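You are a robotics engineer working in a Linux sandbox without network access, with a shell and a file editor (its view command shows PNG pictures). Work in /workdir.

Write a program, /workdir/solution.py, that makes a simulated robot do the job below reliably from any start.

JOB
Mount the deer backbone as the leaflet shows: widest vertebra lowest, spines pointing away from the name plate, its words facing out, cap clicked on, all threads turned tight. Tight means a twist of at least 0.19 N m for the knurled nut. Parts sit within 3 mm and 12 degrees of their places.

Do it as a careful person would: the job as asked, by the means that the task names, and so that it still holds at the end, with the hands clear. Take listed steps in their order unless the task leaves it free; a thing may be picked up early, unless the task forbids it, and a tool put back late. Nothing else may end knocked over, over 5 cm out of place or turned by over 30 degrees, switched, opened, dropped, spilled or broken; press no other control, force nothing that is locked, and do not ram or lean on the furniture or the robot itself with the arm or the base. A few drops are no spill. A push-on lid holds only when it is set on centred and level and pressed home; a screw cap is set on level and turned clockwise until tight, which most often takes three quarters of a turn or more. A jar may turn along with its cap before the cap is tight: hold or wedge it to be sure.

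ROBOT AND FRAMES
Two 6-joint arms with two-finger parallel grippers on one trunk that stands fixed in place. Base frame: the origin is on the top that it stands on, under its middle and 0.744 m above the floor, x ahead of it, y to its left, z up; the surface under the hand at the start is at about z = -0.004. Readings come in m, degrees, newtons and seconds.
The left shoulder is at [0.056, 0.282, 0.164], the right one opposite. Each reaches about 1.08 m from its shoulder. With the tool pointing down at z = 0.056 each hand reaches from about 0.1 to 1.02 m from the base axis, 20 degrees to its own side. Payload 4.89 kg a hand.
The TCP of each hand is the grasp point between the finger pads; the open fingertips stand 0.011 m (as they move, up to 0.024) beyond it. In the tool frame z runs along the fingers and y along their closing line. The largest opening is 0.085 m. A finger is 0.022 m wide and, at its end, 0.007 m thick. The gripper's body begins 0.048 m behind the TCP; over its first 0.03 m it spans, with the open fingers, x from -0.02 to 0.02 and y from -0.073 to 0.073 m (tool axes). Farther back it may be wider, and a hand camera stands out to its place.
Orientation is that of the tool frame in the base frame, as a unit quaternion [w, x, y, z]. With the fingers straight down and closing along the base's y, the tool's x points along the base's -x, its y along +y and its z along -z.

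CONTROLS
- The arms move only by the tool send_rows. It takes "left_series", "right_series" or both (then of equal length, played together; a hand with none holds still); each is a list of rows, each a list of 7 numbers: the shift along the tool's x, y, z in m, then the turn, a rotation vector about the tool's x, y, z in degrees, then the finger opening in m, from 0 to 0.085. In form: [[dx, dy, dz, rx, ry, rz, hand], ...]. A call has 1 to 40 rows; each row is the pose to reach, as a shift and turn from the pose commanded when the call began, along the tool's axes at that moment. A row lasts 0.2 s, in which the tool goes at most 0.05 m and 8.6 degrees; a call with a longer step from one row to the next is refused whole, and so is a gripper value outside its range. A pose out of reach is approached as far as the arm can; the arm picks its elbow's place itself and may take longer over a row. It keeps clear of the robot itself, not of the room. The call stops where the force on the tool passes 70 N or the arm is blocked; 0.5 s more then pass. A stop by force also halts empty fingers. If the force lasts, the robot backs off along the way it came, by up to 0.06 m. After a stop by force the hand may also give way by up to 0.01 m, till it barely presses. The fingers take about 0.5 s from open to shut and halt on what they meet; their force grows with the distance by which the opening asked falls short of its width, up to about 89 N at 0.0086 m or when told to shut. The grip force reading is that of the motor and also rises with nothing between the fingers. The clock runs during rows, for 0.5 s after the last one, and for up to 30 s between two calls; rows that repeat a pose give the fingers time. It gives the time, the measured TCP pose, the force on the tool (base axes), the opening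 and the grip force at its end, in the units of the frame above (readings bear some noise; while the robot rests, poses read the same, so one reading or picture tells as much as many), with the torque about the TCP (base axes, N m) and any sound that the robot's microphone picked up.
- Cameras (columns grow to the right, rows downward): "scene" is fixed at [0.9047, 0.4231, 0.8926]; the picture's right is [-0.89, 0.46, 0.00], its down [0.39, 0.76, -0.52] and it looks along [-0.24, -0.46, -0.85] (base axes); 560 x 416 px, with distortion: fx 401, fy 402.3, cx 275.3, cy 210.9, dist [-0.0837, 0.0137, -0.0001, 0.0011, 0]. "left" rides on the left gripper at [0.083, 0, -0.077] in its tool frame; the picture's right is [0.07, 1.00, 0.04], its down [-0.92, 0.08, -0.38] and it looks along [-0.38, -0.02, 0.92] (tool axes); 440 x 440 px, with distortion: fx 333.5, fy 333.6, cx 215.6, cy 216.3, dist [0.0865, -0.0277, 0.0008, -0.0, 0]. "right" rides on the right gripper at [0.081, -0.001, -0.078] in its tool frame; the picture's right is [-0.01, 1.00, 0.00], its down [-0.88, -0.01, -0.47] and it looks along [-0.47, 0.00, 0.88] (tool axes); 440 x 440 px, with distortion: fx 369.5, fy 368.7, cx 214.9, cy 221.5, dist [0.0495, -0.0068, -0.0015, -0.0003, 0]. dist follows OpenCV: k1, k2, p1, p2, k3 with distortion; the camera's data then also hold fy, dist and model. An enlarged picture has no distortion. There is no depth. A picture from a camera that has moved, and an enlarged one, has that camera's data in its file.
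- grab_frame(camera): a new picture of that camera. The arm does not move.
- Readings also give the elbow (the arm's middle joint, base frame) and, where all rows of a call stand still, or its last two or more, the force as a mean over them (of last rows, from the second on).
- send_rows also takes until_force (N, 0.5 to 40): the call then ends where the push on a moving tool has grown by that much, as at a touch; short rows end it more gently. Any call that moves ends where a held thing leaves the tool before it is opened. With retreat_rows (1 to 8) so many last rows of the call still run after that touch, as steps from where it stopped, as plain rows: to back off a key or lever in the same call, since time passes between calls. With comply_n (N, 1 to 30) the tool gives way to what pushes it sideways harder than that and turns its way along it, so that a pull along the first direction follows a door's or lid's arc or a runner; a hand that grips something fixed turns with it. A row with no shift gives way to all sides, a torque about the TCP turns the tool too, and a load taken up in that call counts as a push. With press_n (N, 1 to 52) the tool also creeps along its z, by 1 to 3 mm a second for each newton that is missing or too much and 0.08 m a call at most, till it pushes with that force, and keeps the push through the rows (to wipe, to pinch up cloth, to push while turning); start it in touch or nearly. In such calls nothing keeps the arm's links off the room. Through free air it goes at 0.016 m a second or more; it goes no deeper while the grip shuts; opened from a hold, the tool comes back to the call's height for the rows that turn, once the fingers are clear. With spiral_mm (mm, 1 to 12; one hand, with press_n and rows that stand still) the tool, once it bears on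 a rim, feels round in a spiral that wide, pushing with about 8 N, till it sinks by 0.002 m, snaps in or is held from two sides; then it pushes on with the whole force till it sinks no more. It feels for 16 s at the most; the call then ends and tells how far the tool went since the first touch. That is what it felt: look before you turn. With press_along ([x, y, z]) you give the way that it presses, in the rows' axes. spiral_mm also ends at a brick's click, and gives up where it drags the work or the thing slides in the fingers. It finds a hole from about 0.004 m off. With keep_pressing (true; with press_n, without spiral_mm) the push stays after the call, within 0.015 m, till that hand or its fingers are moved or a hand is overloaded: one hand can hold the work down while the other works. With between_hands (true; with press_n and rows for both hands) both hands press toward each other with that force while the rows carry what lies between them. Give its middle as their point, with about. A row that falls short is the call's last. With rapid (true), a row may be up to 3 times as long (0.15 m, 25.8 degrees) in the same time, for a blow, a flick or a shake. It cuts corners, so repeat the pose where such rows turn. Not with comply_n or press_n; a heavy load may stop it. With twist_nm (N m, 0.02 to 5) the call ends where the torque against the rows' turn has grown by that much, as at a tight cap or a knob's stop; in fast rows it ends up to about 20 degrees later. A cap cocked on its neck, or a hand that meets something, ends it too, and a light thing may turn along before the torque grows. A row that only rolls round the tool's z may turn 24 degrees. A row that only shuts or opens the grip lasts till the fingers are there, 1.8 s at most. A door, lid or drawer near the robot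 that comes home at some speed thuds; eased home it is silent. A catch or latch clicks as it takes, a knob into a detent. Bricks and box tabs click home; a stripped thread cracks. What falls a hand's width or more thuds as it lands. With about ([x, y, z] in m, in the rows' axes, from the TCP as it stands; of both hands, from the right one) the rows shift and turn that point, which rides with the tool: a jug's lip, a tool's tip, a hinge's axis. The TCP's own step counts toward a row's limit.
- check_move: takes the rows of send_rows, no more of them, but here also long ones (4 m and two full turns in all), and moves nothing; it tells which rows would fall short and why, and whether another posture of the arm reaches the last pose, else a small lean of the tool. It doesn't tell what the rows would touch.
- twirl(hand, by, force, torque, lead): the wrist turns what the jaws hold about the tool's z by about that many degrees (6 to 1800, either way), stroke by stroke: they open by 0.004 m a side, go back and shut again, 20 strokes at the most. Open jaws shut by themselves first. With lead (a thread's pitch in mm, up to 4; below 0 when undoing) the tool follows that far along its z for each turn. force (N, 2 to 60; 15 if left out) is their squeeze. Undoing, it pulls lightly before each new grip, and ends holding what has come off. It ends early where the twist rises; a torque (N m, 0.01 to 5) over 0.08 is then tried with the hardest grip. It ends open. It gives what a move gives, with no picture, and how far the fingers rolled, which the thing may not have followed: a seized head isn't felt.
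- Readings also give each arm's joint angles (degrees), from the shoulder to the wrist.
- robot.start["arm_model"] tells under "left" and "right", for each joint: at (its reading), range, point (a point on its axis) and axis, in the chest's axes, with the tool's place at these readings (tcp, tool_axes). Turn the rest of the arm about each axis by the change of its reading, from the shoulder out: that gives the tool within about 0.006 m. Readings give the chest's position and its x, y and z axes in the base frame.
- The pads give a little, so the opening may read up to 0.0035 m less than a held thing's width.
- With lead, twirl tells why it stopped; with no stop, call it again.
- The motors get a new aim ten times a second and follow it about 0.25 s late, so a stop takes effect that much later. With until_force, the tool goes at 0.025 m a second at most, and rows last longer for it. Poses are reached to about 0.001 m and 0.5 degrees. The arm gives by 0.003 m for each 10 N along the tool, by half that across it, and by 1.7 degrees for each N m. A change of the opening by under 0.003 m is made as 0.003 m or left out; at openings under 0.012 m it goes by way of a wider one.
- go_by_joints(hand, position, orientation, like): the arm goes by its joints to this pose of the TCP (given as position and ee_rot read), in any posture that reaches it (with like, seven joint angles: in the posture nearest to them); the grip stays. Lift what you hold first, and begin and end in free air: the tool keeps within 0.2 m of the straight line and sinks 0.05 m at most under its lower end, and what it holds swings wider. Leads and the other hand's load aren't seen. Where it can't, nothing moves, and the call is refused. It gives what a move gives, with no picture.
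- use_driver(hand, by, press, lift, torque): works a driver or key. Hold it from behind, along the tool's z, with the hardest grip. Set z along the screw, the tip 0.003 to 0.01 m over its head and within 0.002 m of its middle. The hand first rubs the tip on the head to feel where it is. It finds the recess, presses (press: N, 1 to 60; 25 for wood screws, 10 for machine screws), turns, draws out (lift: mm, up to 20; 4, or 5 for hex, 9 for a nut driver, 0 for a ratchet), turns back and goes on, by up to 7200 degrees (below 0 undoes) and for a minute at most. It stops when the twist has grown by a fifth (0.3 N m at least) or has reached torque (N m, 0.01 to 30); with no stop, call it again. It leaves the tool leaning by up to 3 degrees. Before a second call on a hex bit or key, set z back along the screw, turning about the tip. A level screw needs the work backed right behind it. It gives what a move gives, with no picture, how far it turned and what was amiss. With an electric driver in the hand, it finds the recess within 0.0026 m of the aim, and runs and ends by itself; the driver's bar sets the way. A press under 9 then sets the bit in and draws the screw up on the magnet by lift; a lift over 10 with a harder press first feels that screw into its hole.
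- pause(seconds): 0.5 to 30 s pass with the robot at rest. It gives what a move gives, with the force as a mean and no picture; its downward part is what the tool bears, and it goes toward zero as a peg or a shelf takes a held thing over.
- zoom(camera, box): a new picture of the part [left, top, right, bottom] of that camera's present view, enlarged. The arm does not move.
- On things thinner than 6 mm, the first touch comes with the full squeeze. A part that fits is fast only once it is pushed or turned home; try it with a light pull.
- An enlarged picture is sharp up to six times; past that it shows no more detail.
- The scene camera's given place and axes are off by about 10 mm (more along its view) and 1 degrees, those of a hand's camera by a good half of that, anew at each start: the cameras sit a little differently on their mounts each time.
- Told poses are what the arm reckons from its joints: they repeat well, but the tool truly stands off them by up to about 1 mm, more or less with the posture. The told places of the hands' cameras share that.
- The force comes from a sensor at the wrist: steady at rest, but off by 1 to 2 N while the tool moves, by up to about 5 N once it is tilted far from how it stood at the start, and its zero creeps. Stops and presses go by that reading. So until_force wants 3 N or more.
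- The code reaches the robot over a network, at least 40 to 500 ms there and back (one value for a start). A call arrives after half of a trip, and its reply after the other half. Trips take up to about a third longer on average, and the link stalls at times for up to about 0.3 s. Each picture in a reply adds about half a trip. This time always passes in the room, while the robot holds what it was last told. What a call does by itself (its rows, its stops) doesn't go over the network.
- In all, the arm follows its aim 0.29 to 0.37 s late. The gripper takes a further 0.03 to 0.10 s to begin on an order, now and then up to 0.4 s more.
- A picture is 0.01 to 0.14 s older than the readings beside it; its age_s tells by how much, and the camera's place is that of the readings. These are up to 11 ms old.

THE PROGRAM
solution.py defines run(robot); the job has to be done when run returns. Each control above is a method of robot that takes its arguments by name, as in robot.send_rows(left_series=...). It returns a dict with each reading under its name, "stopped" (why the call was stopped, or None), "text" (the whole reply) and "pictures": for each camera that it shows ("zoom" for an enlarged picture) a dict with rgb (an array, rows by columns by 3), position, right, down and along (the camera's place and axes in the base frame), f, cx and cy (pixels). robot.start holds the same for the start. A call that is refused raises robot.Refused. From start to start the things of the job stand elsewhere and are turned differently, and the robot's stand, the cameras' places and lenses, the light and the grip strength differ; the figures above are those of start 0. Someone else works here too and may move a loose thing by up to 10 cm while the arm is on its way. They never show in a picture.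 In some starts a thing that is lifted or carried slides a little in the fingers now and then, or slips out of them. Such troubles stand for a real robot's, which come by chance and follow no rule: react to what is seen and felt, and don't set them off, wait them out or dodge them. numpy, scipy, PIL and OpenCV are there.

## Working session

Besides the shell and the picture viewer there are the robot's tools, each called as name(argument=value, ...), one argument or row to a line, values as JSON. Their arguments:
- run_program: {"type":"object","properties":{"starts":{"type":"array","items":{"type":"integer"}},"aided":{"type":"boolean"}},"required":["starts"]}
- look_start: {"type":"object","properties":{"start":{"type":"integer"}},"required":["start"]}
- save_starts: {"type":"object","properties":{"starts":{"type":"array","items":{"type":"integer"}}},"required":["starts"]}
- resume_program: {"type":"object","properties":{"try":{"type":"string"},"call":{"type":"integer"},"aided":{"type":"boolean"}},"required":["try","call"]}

Start 0 reads:
t: 0.0
left_position: [0.5378, 0.2726, 0.3178]
left_ee_rot: [0.0, -0.001, 1.0, -0.002]
left_wrist_force: [0.0, 0.0, 0.0]
left_ft_torque: [0.0, 0.0, 0.0]
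left_finger_gap: 0.0853
left_grip_force: 0.1
left_joint angles: [1.5, -1.3, 0.0, 95.5, 94.2, 89.8, 1.6]
left_elbow: [0.0501, 0.4129, 0.589]
right_position: [0.5185, -0.2126, 0.3415]
right_ee_rot: [0.0, 0.0, 1.0, 0.001]
right_wrist_force: [0.0, 0.0, 0.0]
right_ft_torque: [0.0, 0.0, 0.0]
right_finger_gap: 0.0853
right_grip_force: 0.0
right_joint angles: [8.9, -0.9, 0.0, 91.7, 90.8, 89.9, 8.9]
right_elbow: [0.052, -0.4141, 0.5891]
chest position: [-0.0002, -0.0, 0.1641]
chest axes: [[1.0, 0.0, 0.0], [0.0, 1.0, 0.0], [0.0, 0.0, 1.0]]
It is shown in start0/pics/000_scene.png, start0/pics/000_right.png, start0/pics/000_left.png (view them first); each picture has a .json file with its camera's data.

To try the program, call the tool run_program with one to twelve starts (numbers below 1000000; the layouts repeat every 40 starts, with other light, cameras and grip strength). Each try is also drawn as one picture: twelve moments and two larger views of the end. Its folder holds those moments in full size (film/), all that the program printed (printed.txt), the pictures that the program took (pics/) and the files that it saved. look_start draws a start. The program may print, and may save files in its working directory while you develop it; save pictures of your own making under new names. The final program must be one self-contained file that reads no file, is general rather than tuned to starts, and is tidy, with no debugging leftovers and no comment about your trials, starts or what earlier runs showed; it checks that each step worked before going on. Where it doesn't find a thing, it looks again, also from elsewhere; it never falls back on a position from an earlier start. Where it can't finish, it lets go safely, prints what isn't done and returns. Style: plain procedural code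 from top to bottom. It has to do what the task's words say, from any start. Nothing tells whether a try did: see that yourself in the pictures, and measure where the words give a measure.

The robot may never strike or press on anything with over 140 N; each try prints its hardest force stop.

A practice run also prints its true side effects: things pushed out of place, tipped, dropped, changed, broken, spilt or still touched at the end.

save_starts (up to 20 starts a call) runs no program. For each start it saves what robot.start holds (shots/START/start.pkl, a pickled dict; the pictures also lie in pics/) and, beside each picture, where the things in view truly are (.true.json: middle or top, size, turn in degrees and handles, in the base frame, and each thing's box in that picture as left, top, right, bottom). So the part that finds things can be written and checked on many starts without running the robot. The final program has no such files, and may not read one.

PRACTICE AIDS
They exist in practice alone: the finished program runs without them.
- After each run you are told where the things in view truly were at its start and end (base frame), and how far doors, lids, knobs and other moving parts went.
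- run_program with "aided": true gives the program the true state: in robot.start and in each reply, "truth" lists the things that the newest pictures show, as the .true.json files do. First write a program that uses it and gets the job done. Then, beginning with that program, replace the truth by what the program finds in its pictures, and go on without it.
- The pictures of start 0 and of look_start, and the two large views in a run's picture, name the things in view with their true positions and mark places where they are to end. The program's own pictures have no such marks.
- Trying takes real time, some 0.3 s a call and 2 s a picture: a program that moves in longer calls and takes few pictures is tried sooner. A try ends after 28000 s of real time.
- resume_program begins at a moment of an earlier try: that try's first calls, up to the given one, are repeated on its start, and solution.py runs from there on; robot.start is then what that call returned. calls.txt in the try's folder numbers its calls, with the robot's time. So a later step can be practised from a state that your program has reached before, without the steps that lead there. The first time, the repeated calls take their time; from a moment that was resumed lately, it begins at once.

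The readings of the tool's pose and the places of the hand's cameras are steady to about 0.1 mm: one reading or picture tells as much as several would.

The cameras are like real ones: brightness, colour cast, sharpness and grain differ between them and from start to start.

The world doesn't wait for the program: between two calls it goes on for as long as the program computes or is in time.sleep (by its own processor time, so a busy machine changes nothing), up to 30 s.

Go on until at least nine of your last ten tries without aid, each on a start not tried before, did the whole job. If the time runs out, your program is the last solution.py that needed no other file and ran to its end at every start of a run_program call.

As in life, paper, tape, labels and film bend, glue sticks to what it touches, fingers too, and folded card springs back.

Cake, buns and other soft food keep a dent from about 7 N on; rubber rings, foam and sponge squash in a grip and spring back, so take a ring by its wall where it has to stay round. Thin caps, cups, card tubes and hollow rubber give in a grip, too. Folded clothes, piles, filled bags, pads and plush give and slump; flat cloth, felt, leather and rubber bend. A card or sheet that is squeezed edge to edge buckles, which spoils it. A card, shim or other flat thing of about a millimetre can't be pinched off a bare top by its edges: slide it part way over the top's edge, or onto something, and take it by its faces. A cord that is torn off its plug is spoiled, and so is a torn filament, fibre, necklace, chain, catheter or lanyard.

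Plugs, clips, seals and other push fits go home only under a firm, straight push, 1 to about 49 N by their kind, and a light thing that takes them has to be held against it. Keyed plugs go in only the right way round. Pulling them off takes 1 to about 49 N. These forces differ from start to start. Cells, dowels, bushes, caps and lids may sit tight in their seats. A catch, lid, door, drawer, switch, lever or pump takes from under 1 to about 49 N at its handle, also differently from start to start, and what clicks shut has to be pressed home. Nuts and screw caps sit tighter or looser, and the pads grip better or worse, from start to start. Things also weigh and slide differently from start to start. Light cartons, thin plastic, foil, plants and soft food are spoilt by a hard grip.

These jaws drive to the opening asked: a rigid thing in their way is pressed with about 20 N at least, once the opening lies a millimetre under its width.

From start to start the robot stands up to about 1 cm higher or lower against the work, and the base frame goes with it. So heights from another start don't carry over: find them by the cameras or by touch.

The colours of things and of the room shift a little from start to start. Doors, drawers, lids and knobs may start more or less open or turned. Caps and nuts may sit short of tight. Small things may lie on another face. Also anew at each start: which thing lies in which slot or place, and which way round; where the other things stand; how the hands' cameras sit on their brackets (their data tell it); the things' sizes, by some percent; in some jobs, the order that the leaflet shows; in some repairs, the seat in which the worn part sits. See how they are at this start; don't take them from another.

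```bash
cd /workdir; ls -laR . | head -50; cat start0/pics/*.json; nproc; free -g; python3 -c "import cv2, scipy, numpy; print(cv2.__version__, scipy.__version__, numpy.__version__)"
```

```text
.:
total 16
drwxr-xr-x  4 agent agent 4096 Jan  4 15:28 .
drwxr-xr-x 22 root  root  4096 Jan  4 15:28 ..
drwxr-xr-x  2 agent agent 4096 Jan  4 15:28 pics
drwxr-xr-x  3 agent agent 4096 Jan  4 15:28 start0

./pics:
total 8
drwxr-xr-x 2 agent agent 4096 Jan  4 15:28 .
drwxr-xr-x 4 agent agent 4096 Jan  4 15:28 ..

./start0:
total 12
drwxr-xr-x 3 agent agent 4096 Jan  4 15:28 .
drwxr-xr-x 4 agent agent 4096 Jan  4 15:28 ..
drwxr-xr-x 2 agent agent 4096 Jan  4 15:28 pics

./start0/pics:
total 860
drwxr-xr-x 2 agent agent   4096 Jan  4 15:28 .
drwxr-xr-x 3 agent agent   4096 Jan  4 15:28 ..
-rw-r--r-- 1 agent agent    276 Jan  1  1970 000_left.json
-rw-r--r-- 1 agent agent 245643 Jan  1  1970 000_left.png
-rw-r--r-- 1 agent agent    276 Jan  1  1970 000_right.json
-rw-r--r-- 1 agent agent 223221 Jan  1  1970 000_right.png
-rw-r--r-- 1 agent agent    277 Jan  1  1970 000_scene.json
-rw-r--r-- 1 agent agent 386271 Jan  1  1970 000_scene.png
{"position": [0.4545, 0.2717, 0.3947], "right": [-0.0667, 0.9966, -0.0475], "down": [0.9222, 0.0798, 0.3784], "along": [0.3809, -0.0186, -0.9244], "f": 333.5, "cx": 215.6, "cy": 216.3, "fy": 333.6, "dist": [0.0865, -0.0277, 0.0008, -0.0, 0], "model": "radial", "age_s": 0.044}{"position": [0.4378, -0.2135, 0.4216], "right": [0.0091, 1.0, 0.0014], "down": [0.8823, -0.0088, 0.4706], "along": [0.4706, -0.003, -0.8823], "f": 369.5, "cx": 214.9, "cy": 221.5, "fy": 368.7, "dist": [0.0495, -0.0068, -0.0015, -0.0003, 0], "model": "radial", "age_s": 0.047}{"position": [0.9047, 0.4231, 0.8926], "right": [-0.8865, 0.4627, 0.0], "down": [0.3947, 0.7562, -0.5218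], "along": [-0.2414, -0.4626, -0.8531], "f": 401.0, "cx": 275.3, "cy": 210.9, "fy": 402.3, "dist": [-0.0837, 0.0137, -0.0001, 0.0011, 0], "model": "radial", "age_s": 0.031}2
               total        used        free      shared  buff/cache   available
Mem:               3           0           3           0           0           3
Swap:              0           0           0
4.12.0 1.16.1 2.3.5
```

View /workdir/start0/pics/000_scene.png

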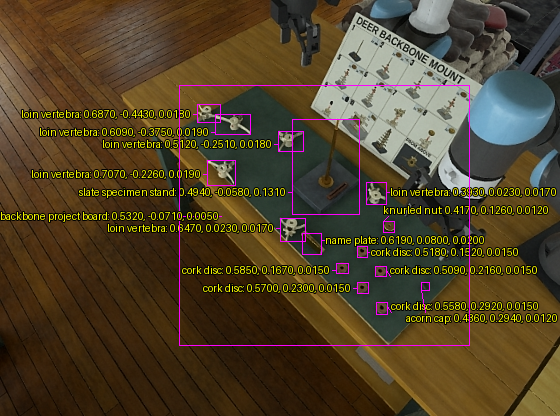

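View /workdir/start0/pics/000_right.png

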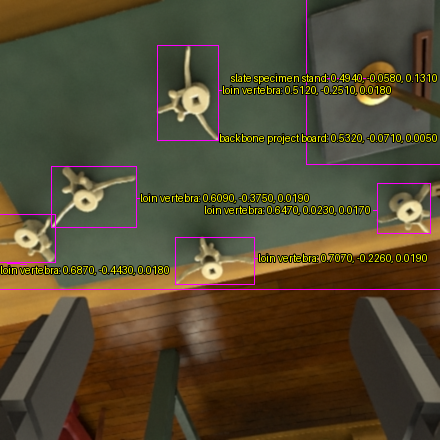

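View /workdir/start0/pics/000_left.png

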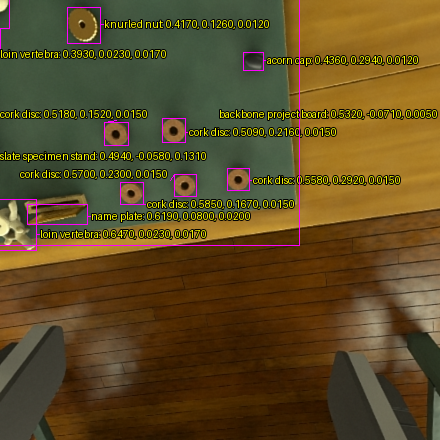

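```bash
cd /workdir; cat > solution.py <<'EOF'
from PIL import Image
def run(robot):
    s = robot.start
    print({k: v for k, v in s.items() if k != 'pictures'})
    for i, box in enumerate([[305,10,485,190],[340,10,430,100],[400,40,490,130],[305,60,395,150],[370,100,460,190],[285,115,385,215],[280,205,340,265],[330,210,440,320]]):
        r = robot.zoom(camera='scene', box=box)
        print({k: v for k, v in r.items() if k not in ('pictures','truth')})
        p = r['pictures']['zoom']
        print({k: v for k, v in p.items() if k != 'rgb'}, p['rgb'].shape)
EOF
```

```text
(no output)
```

run_program(
  starts=[0],
  aided=true,
)

```text
start 0: the program ran to its end; ended at 1 s after 8 calls; force stops 0; side effects: none; picture: runs/001_start0/film.png
truly, at the start (base frame, m): slate specimen stand middle [0.494, -0.058, 0.131], turned -166.0 degrees; loin vertebra middle [0.609, -0.375, 0.019], turned 121.0 degrees; cork disc middle [0.585, 0.167, 0.015], turned 105.0 degrees; loin vertebra middle [0.707, -0.226, 0.019], turned 108.0 degrees; cork disc middle [0.57, 0.23, 0.015], turned 111.0 degrees; loin vertebra middle [0.512, -0.251, 0.018], turned -163.0 degrees; cork disc middle [0.558, 0.292, 0.015], turned 118.0 degrees; loin vertebra middle [0.687, -0.443, 0.018], turned -63.0 degrees; cork disc middle [0.518, 0.152, 0.015], turned 113.0 degrees; loin vertebra middle [0.647, 0.023, 0.017], turned -45.0 degrees; cork disc middle [0.509, 0.216, 0.015], turned -83.0 degrees; loin vertebra middle [0.393, 0.023, 0.017], turned 158.0 degrees; name plate middle [0.619, 0.08, 0.02], turned -74.0 degrees; knurled nut middle [0.417, 0.126, 0.012], turned -91.0 degrees; acorn cap middle [0.436, 0.294, 0.012], turned 168.0 degrees; backbone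 project board middle [0.532, -0.071, 0.005], turned 103.0 degrees
truly, at the end (base frame, m): slate specimen stand middle [0.494, -0.058, 0.131], turned -166.0 degrees; loin vertebra middle [0.609, -0.375, 0.019], turned 121.0 degrees; cork disc middle [0.585, 0.167, 0.015], turned 105.0 degrees; loin vertebra middle [0.707, -0.226, 0.019], turned 108.0 degrees; cork disc middle [0.57, 0.23, 0.015], turned 111.0 degrees; loin vertebra middle [0.512, -0.251, 0.018], turned -163.0 degrees; cork disc middle [0.558, 0.292, 0.015], turned 118.0 degrees; loin vertebra middle [0.687, -0.443, 0.018], turned -63.0 degrees; cork disc middle [0.518, 0.152, 0.015], turned 113.0 degrees; loin vertebra middle [0.647, 0.023, 0.017], turned -45.0 degrees; cork disc middle [0.509, 0.216, 0.015], turned -83.0 degrees; loin vertebra middle [0.393, 0.023, 0.017], turned 158.0 degrees; name plate middle [0.619, 0.08, 0.02], turned -74.0 degrees; knurled nut middle [0.417, 0.126, 0.012], turned -91.0 degrees; acorn cap middle [0.436, 0.294, 0.012], turned 168.0 degrees; backbone project board middle [0.532, -0.071, 0.005], turned 103.0 degrees
': array([0.9047, 0.4231, 0.8926]), 'right': array([-0.8865,  0.4627,  0.    ]), 'down': array([ 0.3947,  0.7562, -0.5218]), 'along': array([-0.2414, -0.4626, -0.8531]), 'f': 1738.4, 'cx': -207.4, 'cy': 896.8, 'age_s': 0.048} (414, 560, 3)
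{'stopped': None, 'text': '4.34 times; it has an f, cx and cy of its own', '4.34 times; it has an f, cx and cy of its own': ''}
{'position': array([0.9047, 0.4231, 0.8926]), 'right': array([-0.8865,  0.4627,  0.    ]), 'down': array([ 0.3947,  0.7562, -0.5218]), 'along': array([-0.2414, -0.4626, -0.8531]), 'f': 1738.4, 'cx': -475.9, 'cy': 767.0, 'age_s': 0.024} (414, 560, 3)
{'stopped': None, 'text': '4.48 times; it has an f, cx and cy of its own', '4.48 times; it has an f, cx and cy of its own': ''}
{'position': array([0.9047, 0.4231, 0.8926]), 'right': array([-0.8865,  0.4627,  0.    ]), 'down': array([ 0.3947,  0.7562, -0.5218]), 'along': array([-0.2414, -0.4626, -0.8531]), 'f': 1795.2, 'cx': -59.4, 'cy': 685.8, 'age_s': 0.047} (414, 560, 3)
{'stopped': None, 'text': '4.49 times; it has an f, cx and cy of its own', '4.49 times; it has an f, cx and cy of its own': ''}
{'position': array([0.9047, 0.4231, 0.8926]), 'right': array([-0.8865,  0.4627,  0.    ]), 'down': array([ 0.3947,  0.7562, -0.5218]), 'along': array([-0.2414, -0.4626, -0.8531]), 'f': 1798.5, 'cx': -356.8, 'cy': 507.2, 'age_s': 0.047} (414, 560, 3)
{'stopped': None, 'text': '4.10 times; it has an f, cx and cy of its own', '4.10 times; it has an f, cx and cy of its own': ''}
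{'position': array([0.9047, 0.4231, 0.8926]), 'right': array([-0.8865,  0.4627,  0.    ]), 'down': array([ 0.3947,  0.7562, -0.5218]), 'along': array([-0.2414, -0.4626, -0.8531]), 'f': 1646.1, 'cx': 32.7, 'cy': 396.5, 'age_s': 0.023} (414, 560, 3)
{'stopped': None, 'text': '6.90 times; it has an f, cx and cy of its own', '6.90 times; it has an f, cx and cy of its own': ''}
{'position': array([0.9047, 0.4231, 0.8926]), 'right': array([-0.8865,  0.4627,  0.    ]), 'down': array([ 0.3947,  0.7562, -0.5218]), 'along': array([-0.2414, -0.4626, -0.8531]), 'f': 2766.4, 'cx': 40.1, 'cy': 40.4, 'age_s': 0.033} (414, 560, 3)
{'stopped': None, 'text': '3.70 times; it has an f, cx and cy of its own', '3.70 times; it has an f, cx and cy of its own': ''}
{'position': array([0.9047, 0.4231, 0.8926]), 'right': array([-0.8865,  0.4627,  0.    ]), 'down': array([ 0.3947,  0.7562, -0.5218]), 'along': array([-0.2414, -0.4626, -0.8531]), 'f': 1484.6, 'cx': -132.1, 'cy': 3.1, 'age_s': 0.043} (414, 560, 3)
```

save_starts(
  starts=[0,1,2,3,4,5,6,7,8,9,10,11,12,13,14,15,16,17,18,19],
)

```text
shots/0: start.pkl, pics/000_scene.true.json, pics/000_right.true.json, pics/000_left.true.json
shots/1: start.pkl, pics/000_scene.true.json, pics/000_right.true.json, pics/000_left.true.json
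shots/2: start.pkl, pics/000_scene.true.json, pics/000_right.true.json, pics/000_left.true.json
shots/3: start.pkl, pics/000_scene.true.json, pics/000_right.true.json, pics/000_left.true.json
shots/4: start.pkl, pics/000_scene.true.json, pics/000_right.true.json, pics/000_left.true.json
shots/5: start.pkl, pics/000_scene.true.json, pics/000_right.true.json, pics/000_left.true.json
shots/6: start.pkl, pics/000_scene.true.json, pics/000_right.true.json, pics/000_left.true.json
shots/7: start.pkl, pics/000_scene.true.json, pics/000_right.true.json, pics/000_left.true.json
shots/8: start.pkl, pics/000_scene.true.json, pics/000_right.true.json, pics/000_left.true.json
shots/9: start.pkl, pics/000_scene.true.json, pics/000_right.true.json, pics/000_left.true.json
shots/10: start.pkl, pics/000_scene.true.json, pics/000_right.true.json, pics/000_left.true.json
shots/11: start.pkl, pics/000_scene.true.json, pics/000_right.true.json, pics/000_left.true.json
shots/12: start.pkl, pics/000_scene.true.json, pics/000_right.true.json, pics/000_left.true.json
shots/13: start.pkl, pics/000_scene.true.json, pics/000_right.true.json, pics/000_left.true.json
shots/14: start.pkl, pics/000_scene.true.json, pics/000_right.true.json, pics/000_left.true.json
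shots/15: start.pkl, pics/000_scene.true.json, pics/000_right.true.json, pics/000_left.true.json
shots/16: start.pkl, pics/000_scene.true.json, pics/000_right.true.json, pics/000_left.true.json
start 17: the simulator could not run this start; take another
shots/18: start.pkl, pics/000_scene.true.json, pics/000_right.true.json, pics/000_left.true.json
shots/19: start.pkl, pics/000_scene.true.json, pics/000_right.true.json, pics/000_left.true.json
```

```bash
cd /workdir; ls -R runs/001_start0; head -c 9000 runs/001_start0/printed.txt; echo; cat shots/0/pics/000_scene.true.json; cat runs/001_start0/calls.txt
```

```text
runs/001_start0:
calls.txt
film
film.png
pics
printed.txt
solution.py

runs/001_start0/film:
00_0s.png
01_0s.png
02_0s.png
03_0s.png
04_0s.png
05_0s.png
06_1s.png
07_1s.png
08_1s.png
09_1s.png
10_1s.png
11_1s.png

runs/001_start0/pics:
000_left.json
000_left.png
000_right.json
000_right.png
000_scene.json
000_scene.png
001_zoom.json
001_zoom.png
002_zoom.json
002_zoom.png
003_zoom.json
003_zoom.png
004_zoom.json
004_zoom.png
005_zoom.json
005_zoom.png
006_zoom.json
006_zoom.png
007_zoom.json
007_zoom.png
008_zoom.json
008_zoom.png
{'stopped': None, 'text': 't: 0.0\nleft_position: [0.5378, 0.2726, 0.3178]\nleft_ee_rot: [0.0, -0.001, 1.0, -0.002]\nleft_wrist_force: [0.0, 0.0, 0.0]\nleft_ft_torque: [0.0, 0.0, 0.0]\nleft_finger_gap: 0.0853\nleft_grip_force: 0.1\nleft_joint angles: [1.5, -1.3, 0.0, 95.5, 94.2, 89.8, 1.6]\nleft_elbow: [0.0501, 0.4129, 0.589]\nright_position: [0.5185, -0.2126, 0.3415]\nright_ee_rot: [0.0, 0.0, 1.0, 0.001]\nright_wrist_force: [0.0, 0.0, 0.0]\nright_ft_torque: [0.0, 0.0, 0.0]\nright_finger_gap: 0.0853\nright_grip_force: 0.0\nright_joint angles: [8.9, -0.9, 0.0, 91.7, 90.8, 89.9, 8.9]\nright_elbow: [0.052, -0.4141, 0.5891]\nchest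 position: [-0.0002, -0.0, 0.1641]\nchest axes: [[1.0, 0.0, 0.0], [0.0, 1.0, 0.0], [0.0, 0.0, 1.0]]', 't': 0.0, 'left_position': [0.5378, 0.2726, 0.3178], 'left_ee_rot': [0.0, -0.001, 1.0, -0.002], 'left_wrist_force': [0.0, 0.0, 0.0], 'left_ft_torque': [0.0, 0.0, 0.0], 'left_finger_gap': 0.0853, 'left_grip_force': 0.1, 'left_joint angles': [1.5, -1.3, 0.0, 95.5, 94.2, 89.8, 1.6], 'left_elbow': [0.0501, 0.4129, 0.589], 'right_position': [0.5185, -0.2126, 0.3415], 'right_ee_rot': [0.0, 0.0, 1.0, 0.001], 'right_wrist_force': [0.0, 0.0, 0.0], 'right_ft_torque': [0.0, 0.0, 0.0], 'right_finger_gap': 0.0853, 'right_grip_force': 0.0, 'right_joint angles': [8.9, -0.9, 0.0, 91.7, 90.8, 89.9, 8.9], 'right_elbow': [0.052, -0.4141, 0.5891], 'chest position': [-0.0002, -0.0, 0.1641], 'chest axes': [[1.0, 0.0, 0.0], [0.0, 1.0, 0.0], [0.0, 0.0, 1.0]], 'truth': [{'name': 'slate specimen stand', 'centre': [0.494, -0.058, 0.131], 'size': [0.147, 0.108, 0.252], 'yaw': -166.0, 'tilt': 0, 'foot_top_z': [0.005, 0.256]}, {'name': 'loin vertebra', 'centre': [0.609, -0.375, 0.019], 'size': [0.126, 0.055, 0.029], 'yaw': 121.0, 'tilt': 0, 'foot_top_z': [0.005, 0.034]}, {'name': 'cork disc', 'centre': [0.585, 0.167, 0.015], 'size': [0.025, 0.025, 0.006], 'yaw': 105.0, 'tilt': 0, 'foot_top_z': [0.013, 0.018]}, {'name': 'loin vertebra', 'centre': [0.707, -0.226, 0.019], 'size': [0.112, 0.056, 0.028], 'yaw': 108.0, 'tilt': 0, 'foot_top_z': [0.005, 0.033]}, {'name': 'cork disc', 'centre': [0.57, 0.23, 0.015], 'size': [0.025, 0.025, 0.006], 'yaw': 111.0, 'tilt': 0, 'foot_top_z': [0.013, 0.018]}, {'name': 'loin vertebra', 'centre': [0.512, -0.251, 0.018], 'size': [0.097, 0.057, 0.028], 'yaw': -163.0, 'tilt': 0, 'foot_top_z': [0.005, 0.032]}, {'name': 'cork disc', 'centre': [0.558, 0.292, 0.015], 'size': [0.025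, 0.025, 0.006], 'yaw': 118.0, 'tilt': 0, 'foot_top_z': [0.013, 0.018]}, {'name': 'loin vertebra', 'centre': [0.687, -0.443, 0.018], 'size': [0.083, 0.058, 0.027], 'yaw': -63.0, 'tilt': 0, 'foot_top_z': [0.005, 0.031]}, {'name': 'cork disc', 'centre': [0.518, 0.152, 0.015], 'size': [0.025, 0.025, 0.006], 'yaw': 113.0, 'tilt': 0, 'foot_top_z': [0.013, 0.018]}, {'name': 'loin vertebra', 'centre': [0.647, 0.023, 0.017], 'size': [0.068, 0.059, 0.026], 'yaw': -45.0, 'tilt': 0, 'foot_top_z': [0.005, 0.03]}, {'name': 'cork disc', 'centre': [0.509, 0.216, 0.015], 'size': [0.025, 0.025, 0.006], 'yaw': -83.0, 'tilt': 0, 'foot_top_z': [0.013, 0.018]}, {'name': 'loin vertebra', 'centre': [0.393, 0.023, 0.017], 'size': [0.053, 0.06, 0.025], 'yaw': 158.0, 'tilt': 0, 'foot_top_z': [0.005, 0.029]}, {'name': 'name plate', 'centre': [0.619, 0.08, 0.02], 'size': [0.059, 0.003, 0.031], 'yaw': -74.0, 'tilt': 0, 'foot_top_z': [0.005, 0.036]}, {'name': 'knurled nut', 'centre': [0.417, 0.126, 0.012], 'size': [0.028, 0.028, 0.014], 'yaw': -91.0, 'tilt': 0, 'foot_top_z': [0.005, 0.018]}, {'name': 'acorn cap', 'centre': [0.436, 0.294, 0.012], 'size': [0.015, 0.015, 0.019], 'yaw': 168.0, 'tilt': 87, 'foot_top_z': [0.001, 0.023]}, {'name': 'backbone project board', 'centre': [0.532, -0.071, 0.005], 'size': [0.825, 0.305, 0.018], 'yaw': 103.0, 'tilt': 0, 'foot_top_z': [-0.004, 0.014]}], 'arm_model': {'left': {'at': [1.49, -1.28, 0.0, 95.54, 94.25, 89.76, 1.57], 'range': [[-170.0, 170.0], [-95.0, 112.0], [0.0, 0.0], [2.0, 164.0], [-66.0, 273.0], [-170.0, 170.0], [-175.0, 175.0]], 'point': [[0.06, 0.42, 0.0], [0.0564, 0.282, 0.0], [0.0564, 0.282, 0.0], [0.0504, 0.4132, 0.4249], [0.4411, 0.4031, 0.3958], [0.4378, 0.2761, 0.3958], [0.5378, 0.2731, 0.2957]], 'axis': [[0.0, 0.0, -1.0], [0.0259, 0.9997, 0.0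], [0.0, 0.0, 0.0], [0.0259, 0.9997, 0.0], [-0.0259, -0.9997, 0.0], [0.9997, -0.0259, -0.0004], [0.0005, 0.0042, 1.0]], 'slides': [False, False, False, False, False, False, False], 'tcp': [0.5377, 0.2725, 0.1537], 'tool_axes': [[-1.0, -0.0015, 0.0005], [-0.0015, 1.0, -0.0042], [-0.0005, -0.0042, -1.0]]}, 'right': {'at': [8.87, -0.9, 0.0, 91.66, 90.75, 89.94, 8.86], 'range': [[-170.0, 170.0], [-95.0, 112.0], [0.0, 0.0], [2.0, 164.0], [-66.0, 273.0], [-170.0, 170.0], [-175.0, 175.0]], 'point': [[0.06, -0.42, 0.0], [0.0387, -0.2836, 0.0], [0.0387, -0.2836, 0.0], [0.0523, -0.4141, 0.425], [0.4396, -0.3537, 0.4198], [0.42, -0.2282, 0.4198], [0.5188, -0.2127, 0.3198]], 'axis': [[0.0, 0.0, 1.0], [-0.1541, 0.988, 0.0], [0.0, 0.0, 0.0], [-0.1541, 0.988, 0.0], [0.1541, -0.988, 0.0], [-0.988, -0.1541, 0.0001], [-0.0002, 0.001, -1.0]], 'slides': [False, False, False, False, False, False, False], 'tcp': [0.5187, -0.2126, 0.1777], 'tool_axes': [[-1.0, -0.0002, 0.0002], [-0.0002, 1.0, 0.001], [-0.0002, 0.001, -1.0]]}}}
{'stopped': None, 'text': '2.20 times; it has an f, cx and cy of its own', '2.20 times; it has an f, cx and cy of its own': ''}
{'position': array([0.9047, 0.4231, 0.8926]), 'right': array([-0.8865,  0.4627,  0.    ]), 'down': array([ 0.3947,  0.7562, -0.5218]), 'along': array([-0.2414, -0.4626, -0.8531]), 'f': 881.9, 'cx': 6.9, 'cy': 459.4, 'age_s': 0.024} (414, 560, 3)
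{'stopped': None, 'text': '4.34 times; it has an f, cx and cy of its own', '4.34 times; it has an f, cx and cy of its own': ''}
{'position': array([0.9047, 0.4231, 0.8926]), 'right': array([-0.8865,  0.4627,  0.    ]), 'down': array([ 0.3947,  0.7562, -0.5218]), 'along': array([-0.2414, -0.4626, -0.8531]), 'f': 1738.4, 'cx': -207.4, 'cy': 896.8, 'age_s': 0.048} (414, 560, 3)
{'stopped': None, 'text': '4.34 times; it has an f, cx and cy of its own', '4.34 times; it has an f, cx and cy of its own': ''}
{'position': array([0.9047, 0.4231, 0.8926]), 'right': array([-0.8865,  0.4627,  0.    ]), 'down': array([ 0.3947,  0.7562, -0.5218]), 'along': array([-0.2414, -0.4626, -0.8531]), 'f': 1738.4, 'cx': -475.9, 'cy': 767.0, 'age_s': 0.024} (414, 560, 3)
{'stopped': None, 'text': '4.48 times; it has an f, cx and cy of its own', '4.48 times; it has an f, cx and cy of its own': ''}
{'position': array([0.9047, 0.4231, 0.8926]), 'right': array([-0.8865,  0.4627,  0.    ]), 'down': array([ 0.3947,  0.7562, -0.5218]), 'along': array([-0.2414, -0.4626, -0.8531]), 'f': 1795.2, 'cx': -59.4, 'cy': 685.8, 'age_s': 0.047} (414, 560, 3)
{'stopped': None, 'text': '4.49 times; it has an f, cx and cy of its own', '4.49 times; it has an f, cx and cy of its own': ''}
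{'position': array([0.9047, 0.4231, 0.8926]), 'right': array([-0.8865,  0.4627,  0.    ]), 'down': array([ 0.3947,  0.7562, -0.5218]), 'along': array([-0.2414, -0.4626, -0.8531]), 'f': 1798.5, 'cx': -356.8, 'cy': 507.2, 'age_s': 0.047} (414, 560, 3)
{'stopped': None, 'text': '4.10 times; it has an f, cx and cy of its own', '4.10 times; it has an f, cx and cy of its own': ''}
{'position': array([0.9047, 0.4231, 0.8926]), 'right': array([-0.8865,  0.4627,  0.    ]), 'down': array([ 0.3947,  0.7562, -0.5218]), 'along': array([-0.2414, -0.4626, -0.8531]), 'f': 1646.1, 'cx': 32.7, 'cy': 396.5, 'age_s': 0.023} (414, 560, 3)
{'stopped': None, 'text': '6.90 times; it has an f, cx and cy of its own', '6.90 times; it has an f, cx and cy of its own': ''}
{'position': array([0.9047, 0.4231, 0.8926]), 'right': array([-0.8865,  0.4627,  0.    ]), 'down': array([ 0.3947,  0.7562, -0.5218]), 'along': array([-0.2414, -0.4626, -0.8531]), 'f': 2766.4, 'cx': 40.1, 'cy': 40.4, 'age_s': 0.033} (414, 560, 3)
{'stopped': None, 'text': '3.70 times; it has an f, cx and cy of its own', '3.70 times; it has an f, cx and cy of its own': ''}
{'position': array([0.9047, 0.4231, 0.8926]), 'right': array([-0.8865,  0.4627,  0.    ]), 'down': array([ 0.3947,  0.7562, -0.5218]), 'along': array([-0.2414, -0.4626, -0.8531]), 'f': 1484.6, 'cx': -132.1, 'cy': 3.1, 'age_s': 0.043} (414, 560, 3)

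{"time_s": 0.0, "things": [{"name": "slate specimen stand", "centre": [0.494, -0.058, 0.131], "size": [0.147, 0.108, 0.252], "yaw": -166.0, "tilt": 0, "foot_top_z": [0.005, 0.256], "box": [292, 119, 359, 214]}, {"name": "loin vertebra", "centre": [0.609, -0.375, 0.019], "size": [0.126, 0.055, 0.029], "yaw": 121.0, "tilt": 0, "foot_top_z": [0.005, 0.034], "box": [215, 114, 250, 134]}, {"name": "cork disc", "centre": [0.585, 0.167, 0.015], "size": [0.025, 0.025, 0.006], "yaw": 105.0, "tilt": 0, "foot_top_z": [0.013, 0.018], "box": [336, 263, 348, 273]}, {"name": "loin vertebra", "centre": [0.707, -0.226, 0.019], "size": [0.112, 0.056, 0.028], "yaw": 108.0, "tilt": 0, "foot_top_z": [0.005, 0.033], "box": [207, 160, 235, 185]}, {"name": "cork disc", "centre": [0.57, 0.23, 0.015], "size": [0.025, 0.025, 0.006], "yaw": 111.0, "tilt": 0, "foot_top_z": [0.013, 0.018], "box": [357, 282, 368, 293]}, {"name": "loin vertebra", "centre": [0.512, -0.251, 0.018], "size": [0.097, 0.057, 0.028], "yaw": -163.0, "tilt": 0, "foot_top_z": [0.005, 0.032], "box": [278, 131, 303, 151]}, {"name": "cork disc", "centre": [0.558, 0.292, 0.015], "size": [0.025, 0.025, 0.006], "yaw": 118.0, "tilt": 0, "foot_top_z": [0.013, 0.018], "box": [376, 302, 387, 314]}, {"name": "loin vertebra", "centre": [0.687, -0.443, 0.018], "size": [0.083, 0.058, 0.027], "yaw": -63.0, "tilt": 0, "foot_top_z": [0.005, 0.031], "box": [197, 104, 220, 122]}, {"name": "cork disc", "centre": [0.518, 0.152, 0.015], "size": [0.025, 0.025, 0.006], "yaw": 113.0, "tilt": 0, "foot_top_z": [0.013, 0.018], "box": [357, 246, 367, 257]}, {"name": "loin vertebra", "centre": [0.647, 0.023, 0.017], "size": [0.068, 0.059, 0.026], "yaw": -45.0, "tilt": 0, "foot_top_z": [0.005, 0.03], "box": [280, 218, 305, 241]}, {"name": "cork disc", "centre":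 [0.509, 0.216, 0.015], "size": [0.025, 0.025, 0.006], "yaw": -83.0, "tilt": 0, "foot_top_z": [0.013, 0.018], "box": [375, 266, 386, 276]}, {"name": "loin vertebra", "centre": [0.393, 0.023, 0.017], "size": [0.053, 0.06, 0.025], "yaw": 158.0, "tilt": 0, "foot_top_z": [0.005, 0.029], "box": [366, 182, 386, 204]}, {"name": "name plate", "centre": [0.619, 0.08, 0.02], "size": [0.059, 0.003, 0.031], "yaw": -74.0, "tilt": 0, "foot_top_z": [0.005, 0.036], "box": [302, 233, 321, 254]}, {"name": "knurled nut", "centre": [0.417, 0.126, 0.012], "size": [0.028, 0.028, 0.014], "yaw": -91.0, "tilt": 0, "foot_top_z": [0.005, 0.018], "box": [383, 221, 394, 232]}, {"name": "acorn cap", "centre": [0.436, 0.294, 0.012], "size": [0.015, 0.015, 0.019], "yaw": 168.0, "tilt": 87, "foot_top_z": [0.001, 0.023], "box": [421, 282, 429, 290]}, {"name": "backbone project board", "centre": [0.532, -0.071, 0.005], "size": [0.825, 0.305, 0.018], "yaw": 103.0, "tilt": 0, "foot_top_z": [-0.004, 0.014], "box": [179, 85, 469, 345]}]}1 0.1 s zoom
2 0.1 s zoom
3 0.3 s zoom
4 0.3 s zoom
5 0.5 s zoom
6 0.6 s zoom
7 0.7 s zoom
8 0.8 s zoom
```

View /workdir/runs/001_start0/film.png

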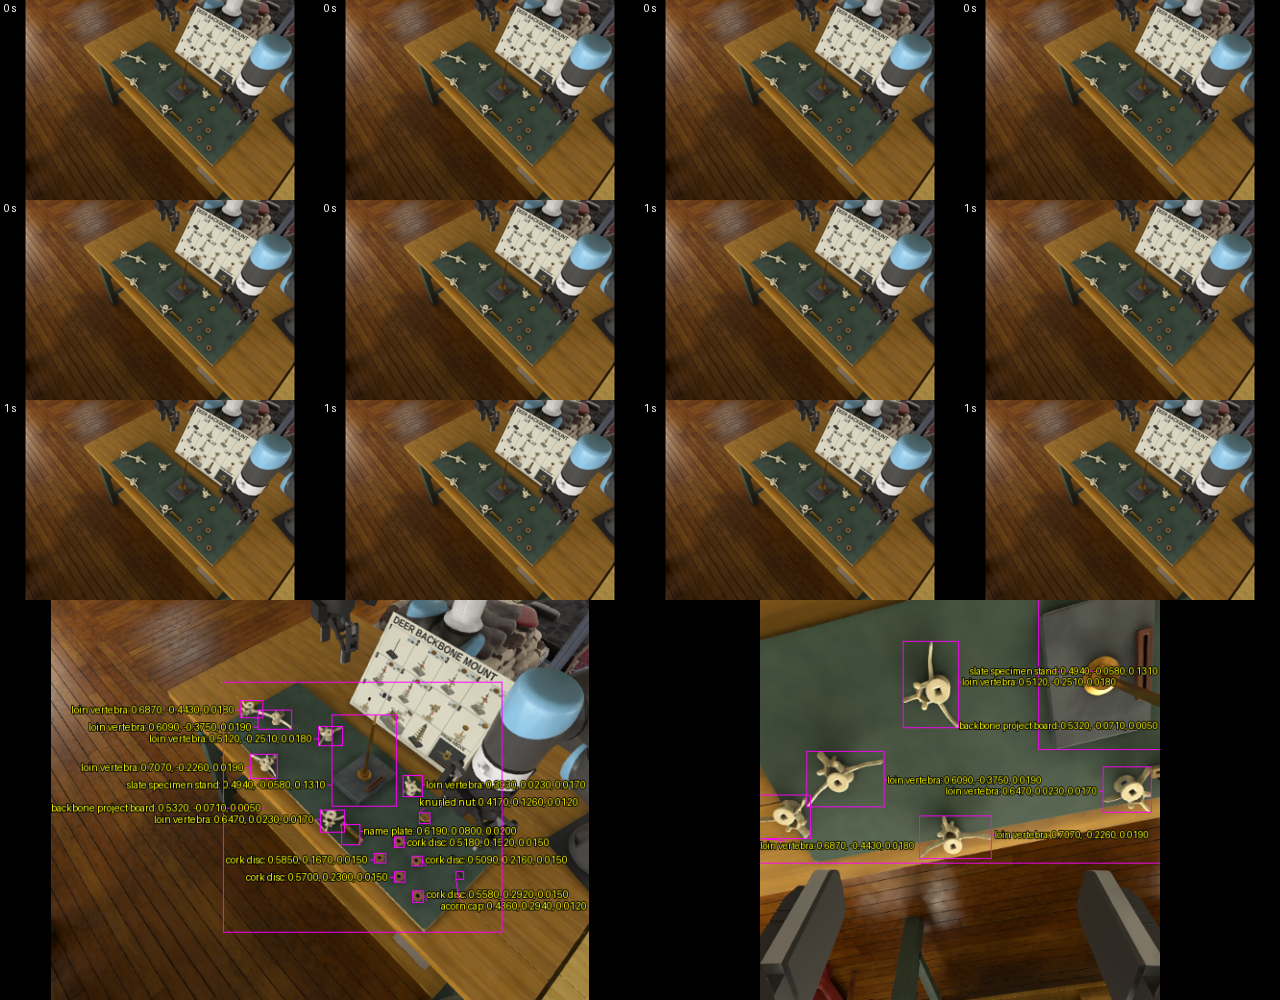

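```bash
cd /workdir; mkdir -p tmp; cat > mont.py <<'EOF'
import sys
from PIL import Image, ImageDraw
def mont(files, out, cols, scale=1.0, label=True):
    ims=[Image.open(f).convert('RGB') if isinstance(f,str) else Image.fromarray(f) for f in files]
    if scale!=1: ims=[i.resize((int(i.width*scale),int(i.height*scale)),Image.LANCZOS) for i in ims]
    w=max(i.width for i in ims);h=max(i.height for i in ims)
    rows=(len(ims)+cols-1)//cols
    M=Image.new('RGB',(w*cols,h*rows))
    d=ImageDraw.Draw(M)
    for k,i in enumerate(ims):
        M.paste(i,((k%cols)*w,(k//cols)*h))
        if label and isinstance(files[k],str): d.text(((k%cols)*w+2,(k//cols)*h+2),'/'.join(files[k].replace('/pics','').split('/')[-2:])[:-4],fill=(255,255,0))
    M.save(out)
if __name__=='__main__':
    mont(sys.argv[4:],sys.argv[1],int(sys.argv[2]),float(sys.argv[3]))
EOF
python3 mont.py tmp/a.png 2 1.3 runs/001_start0/pics/00[2345]_zoom.png; python3 mont.py tmp/b.png 2 1.3 runs/001_start0/pics/00[1678]_zoom.png
```

```text
(no output)
```

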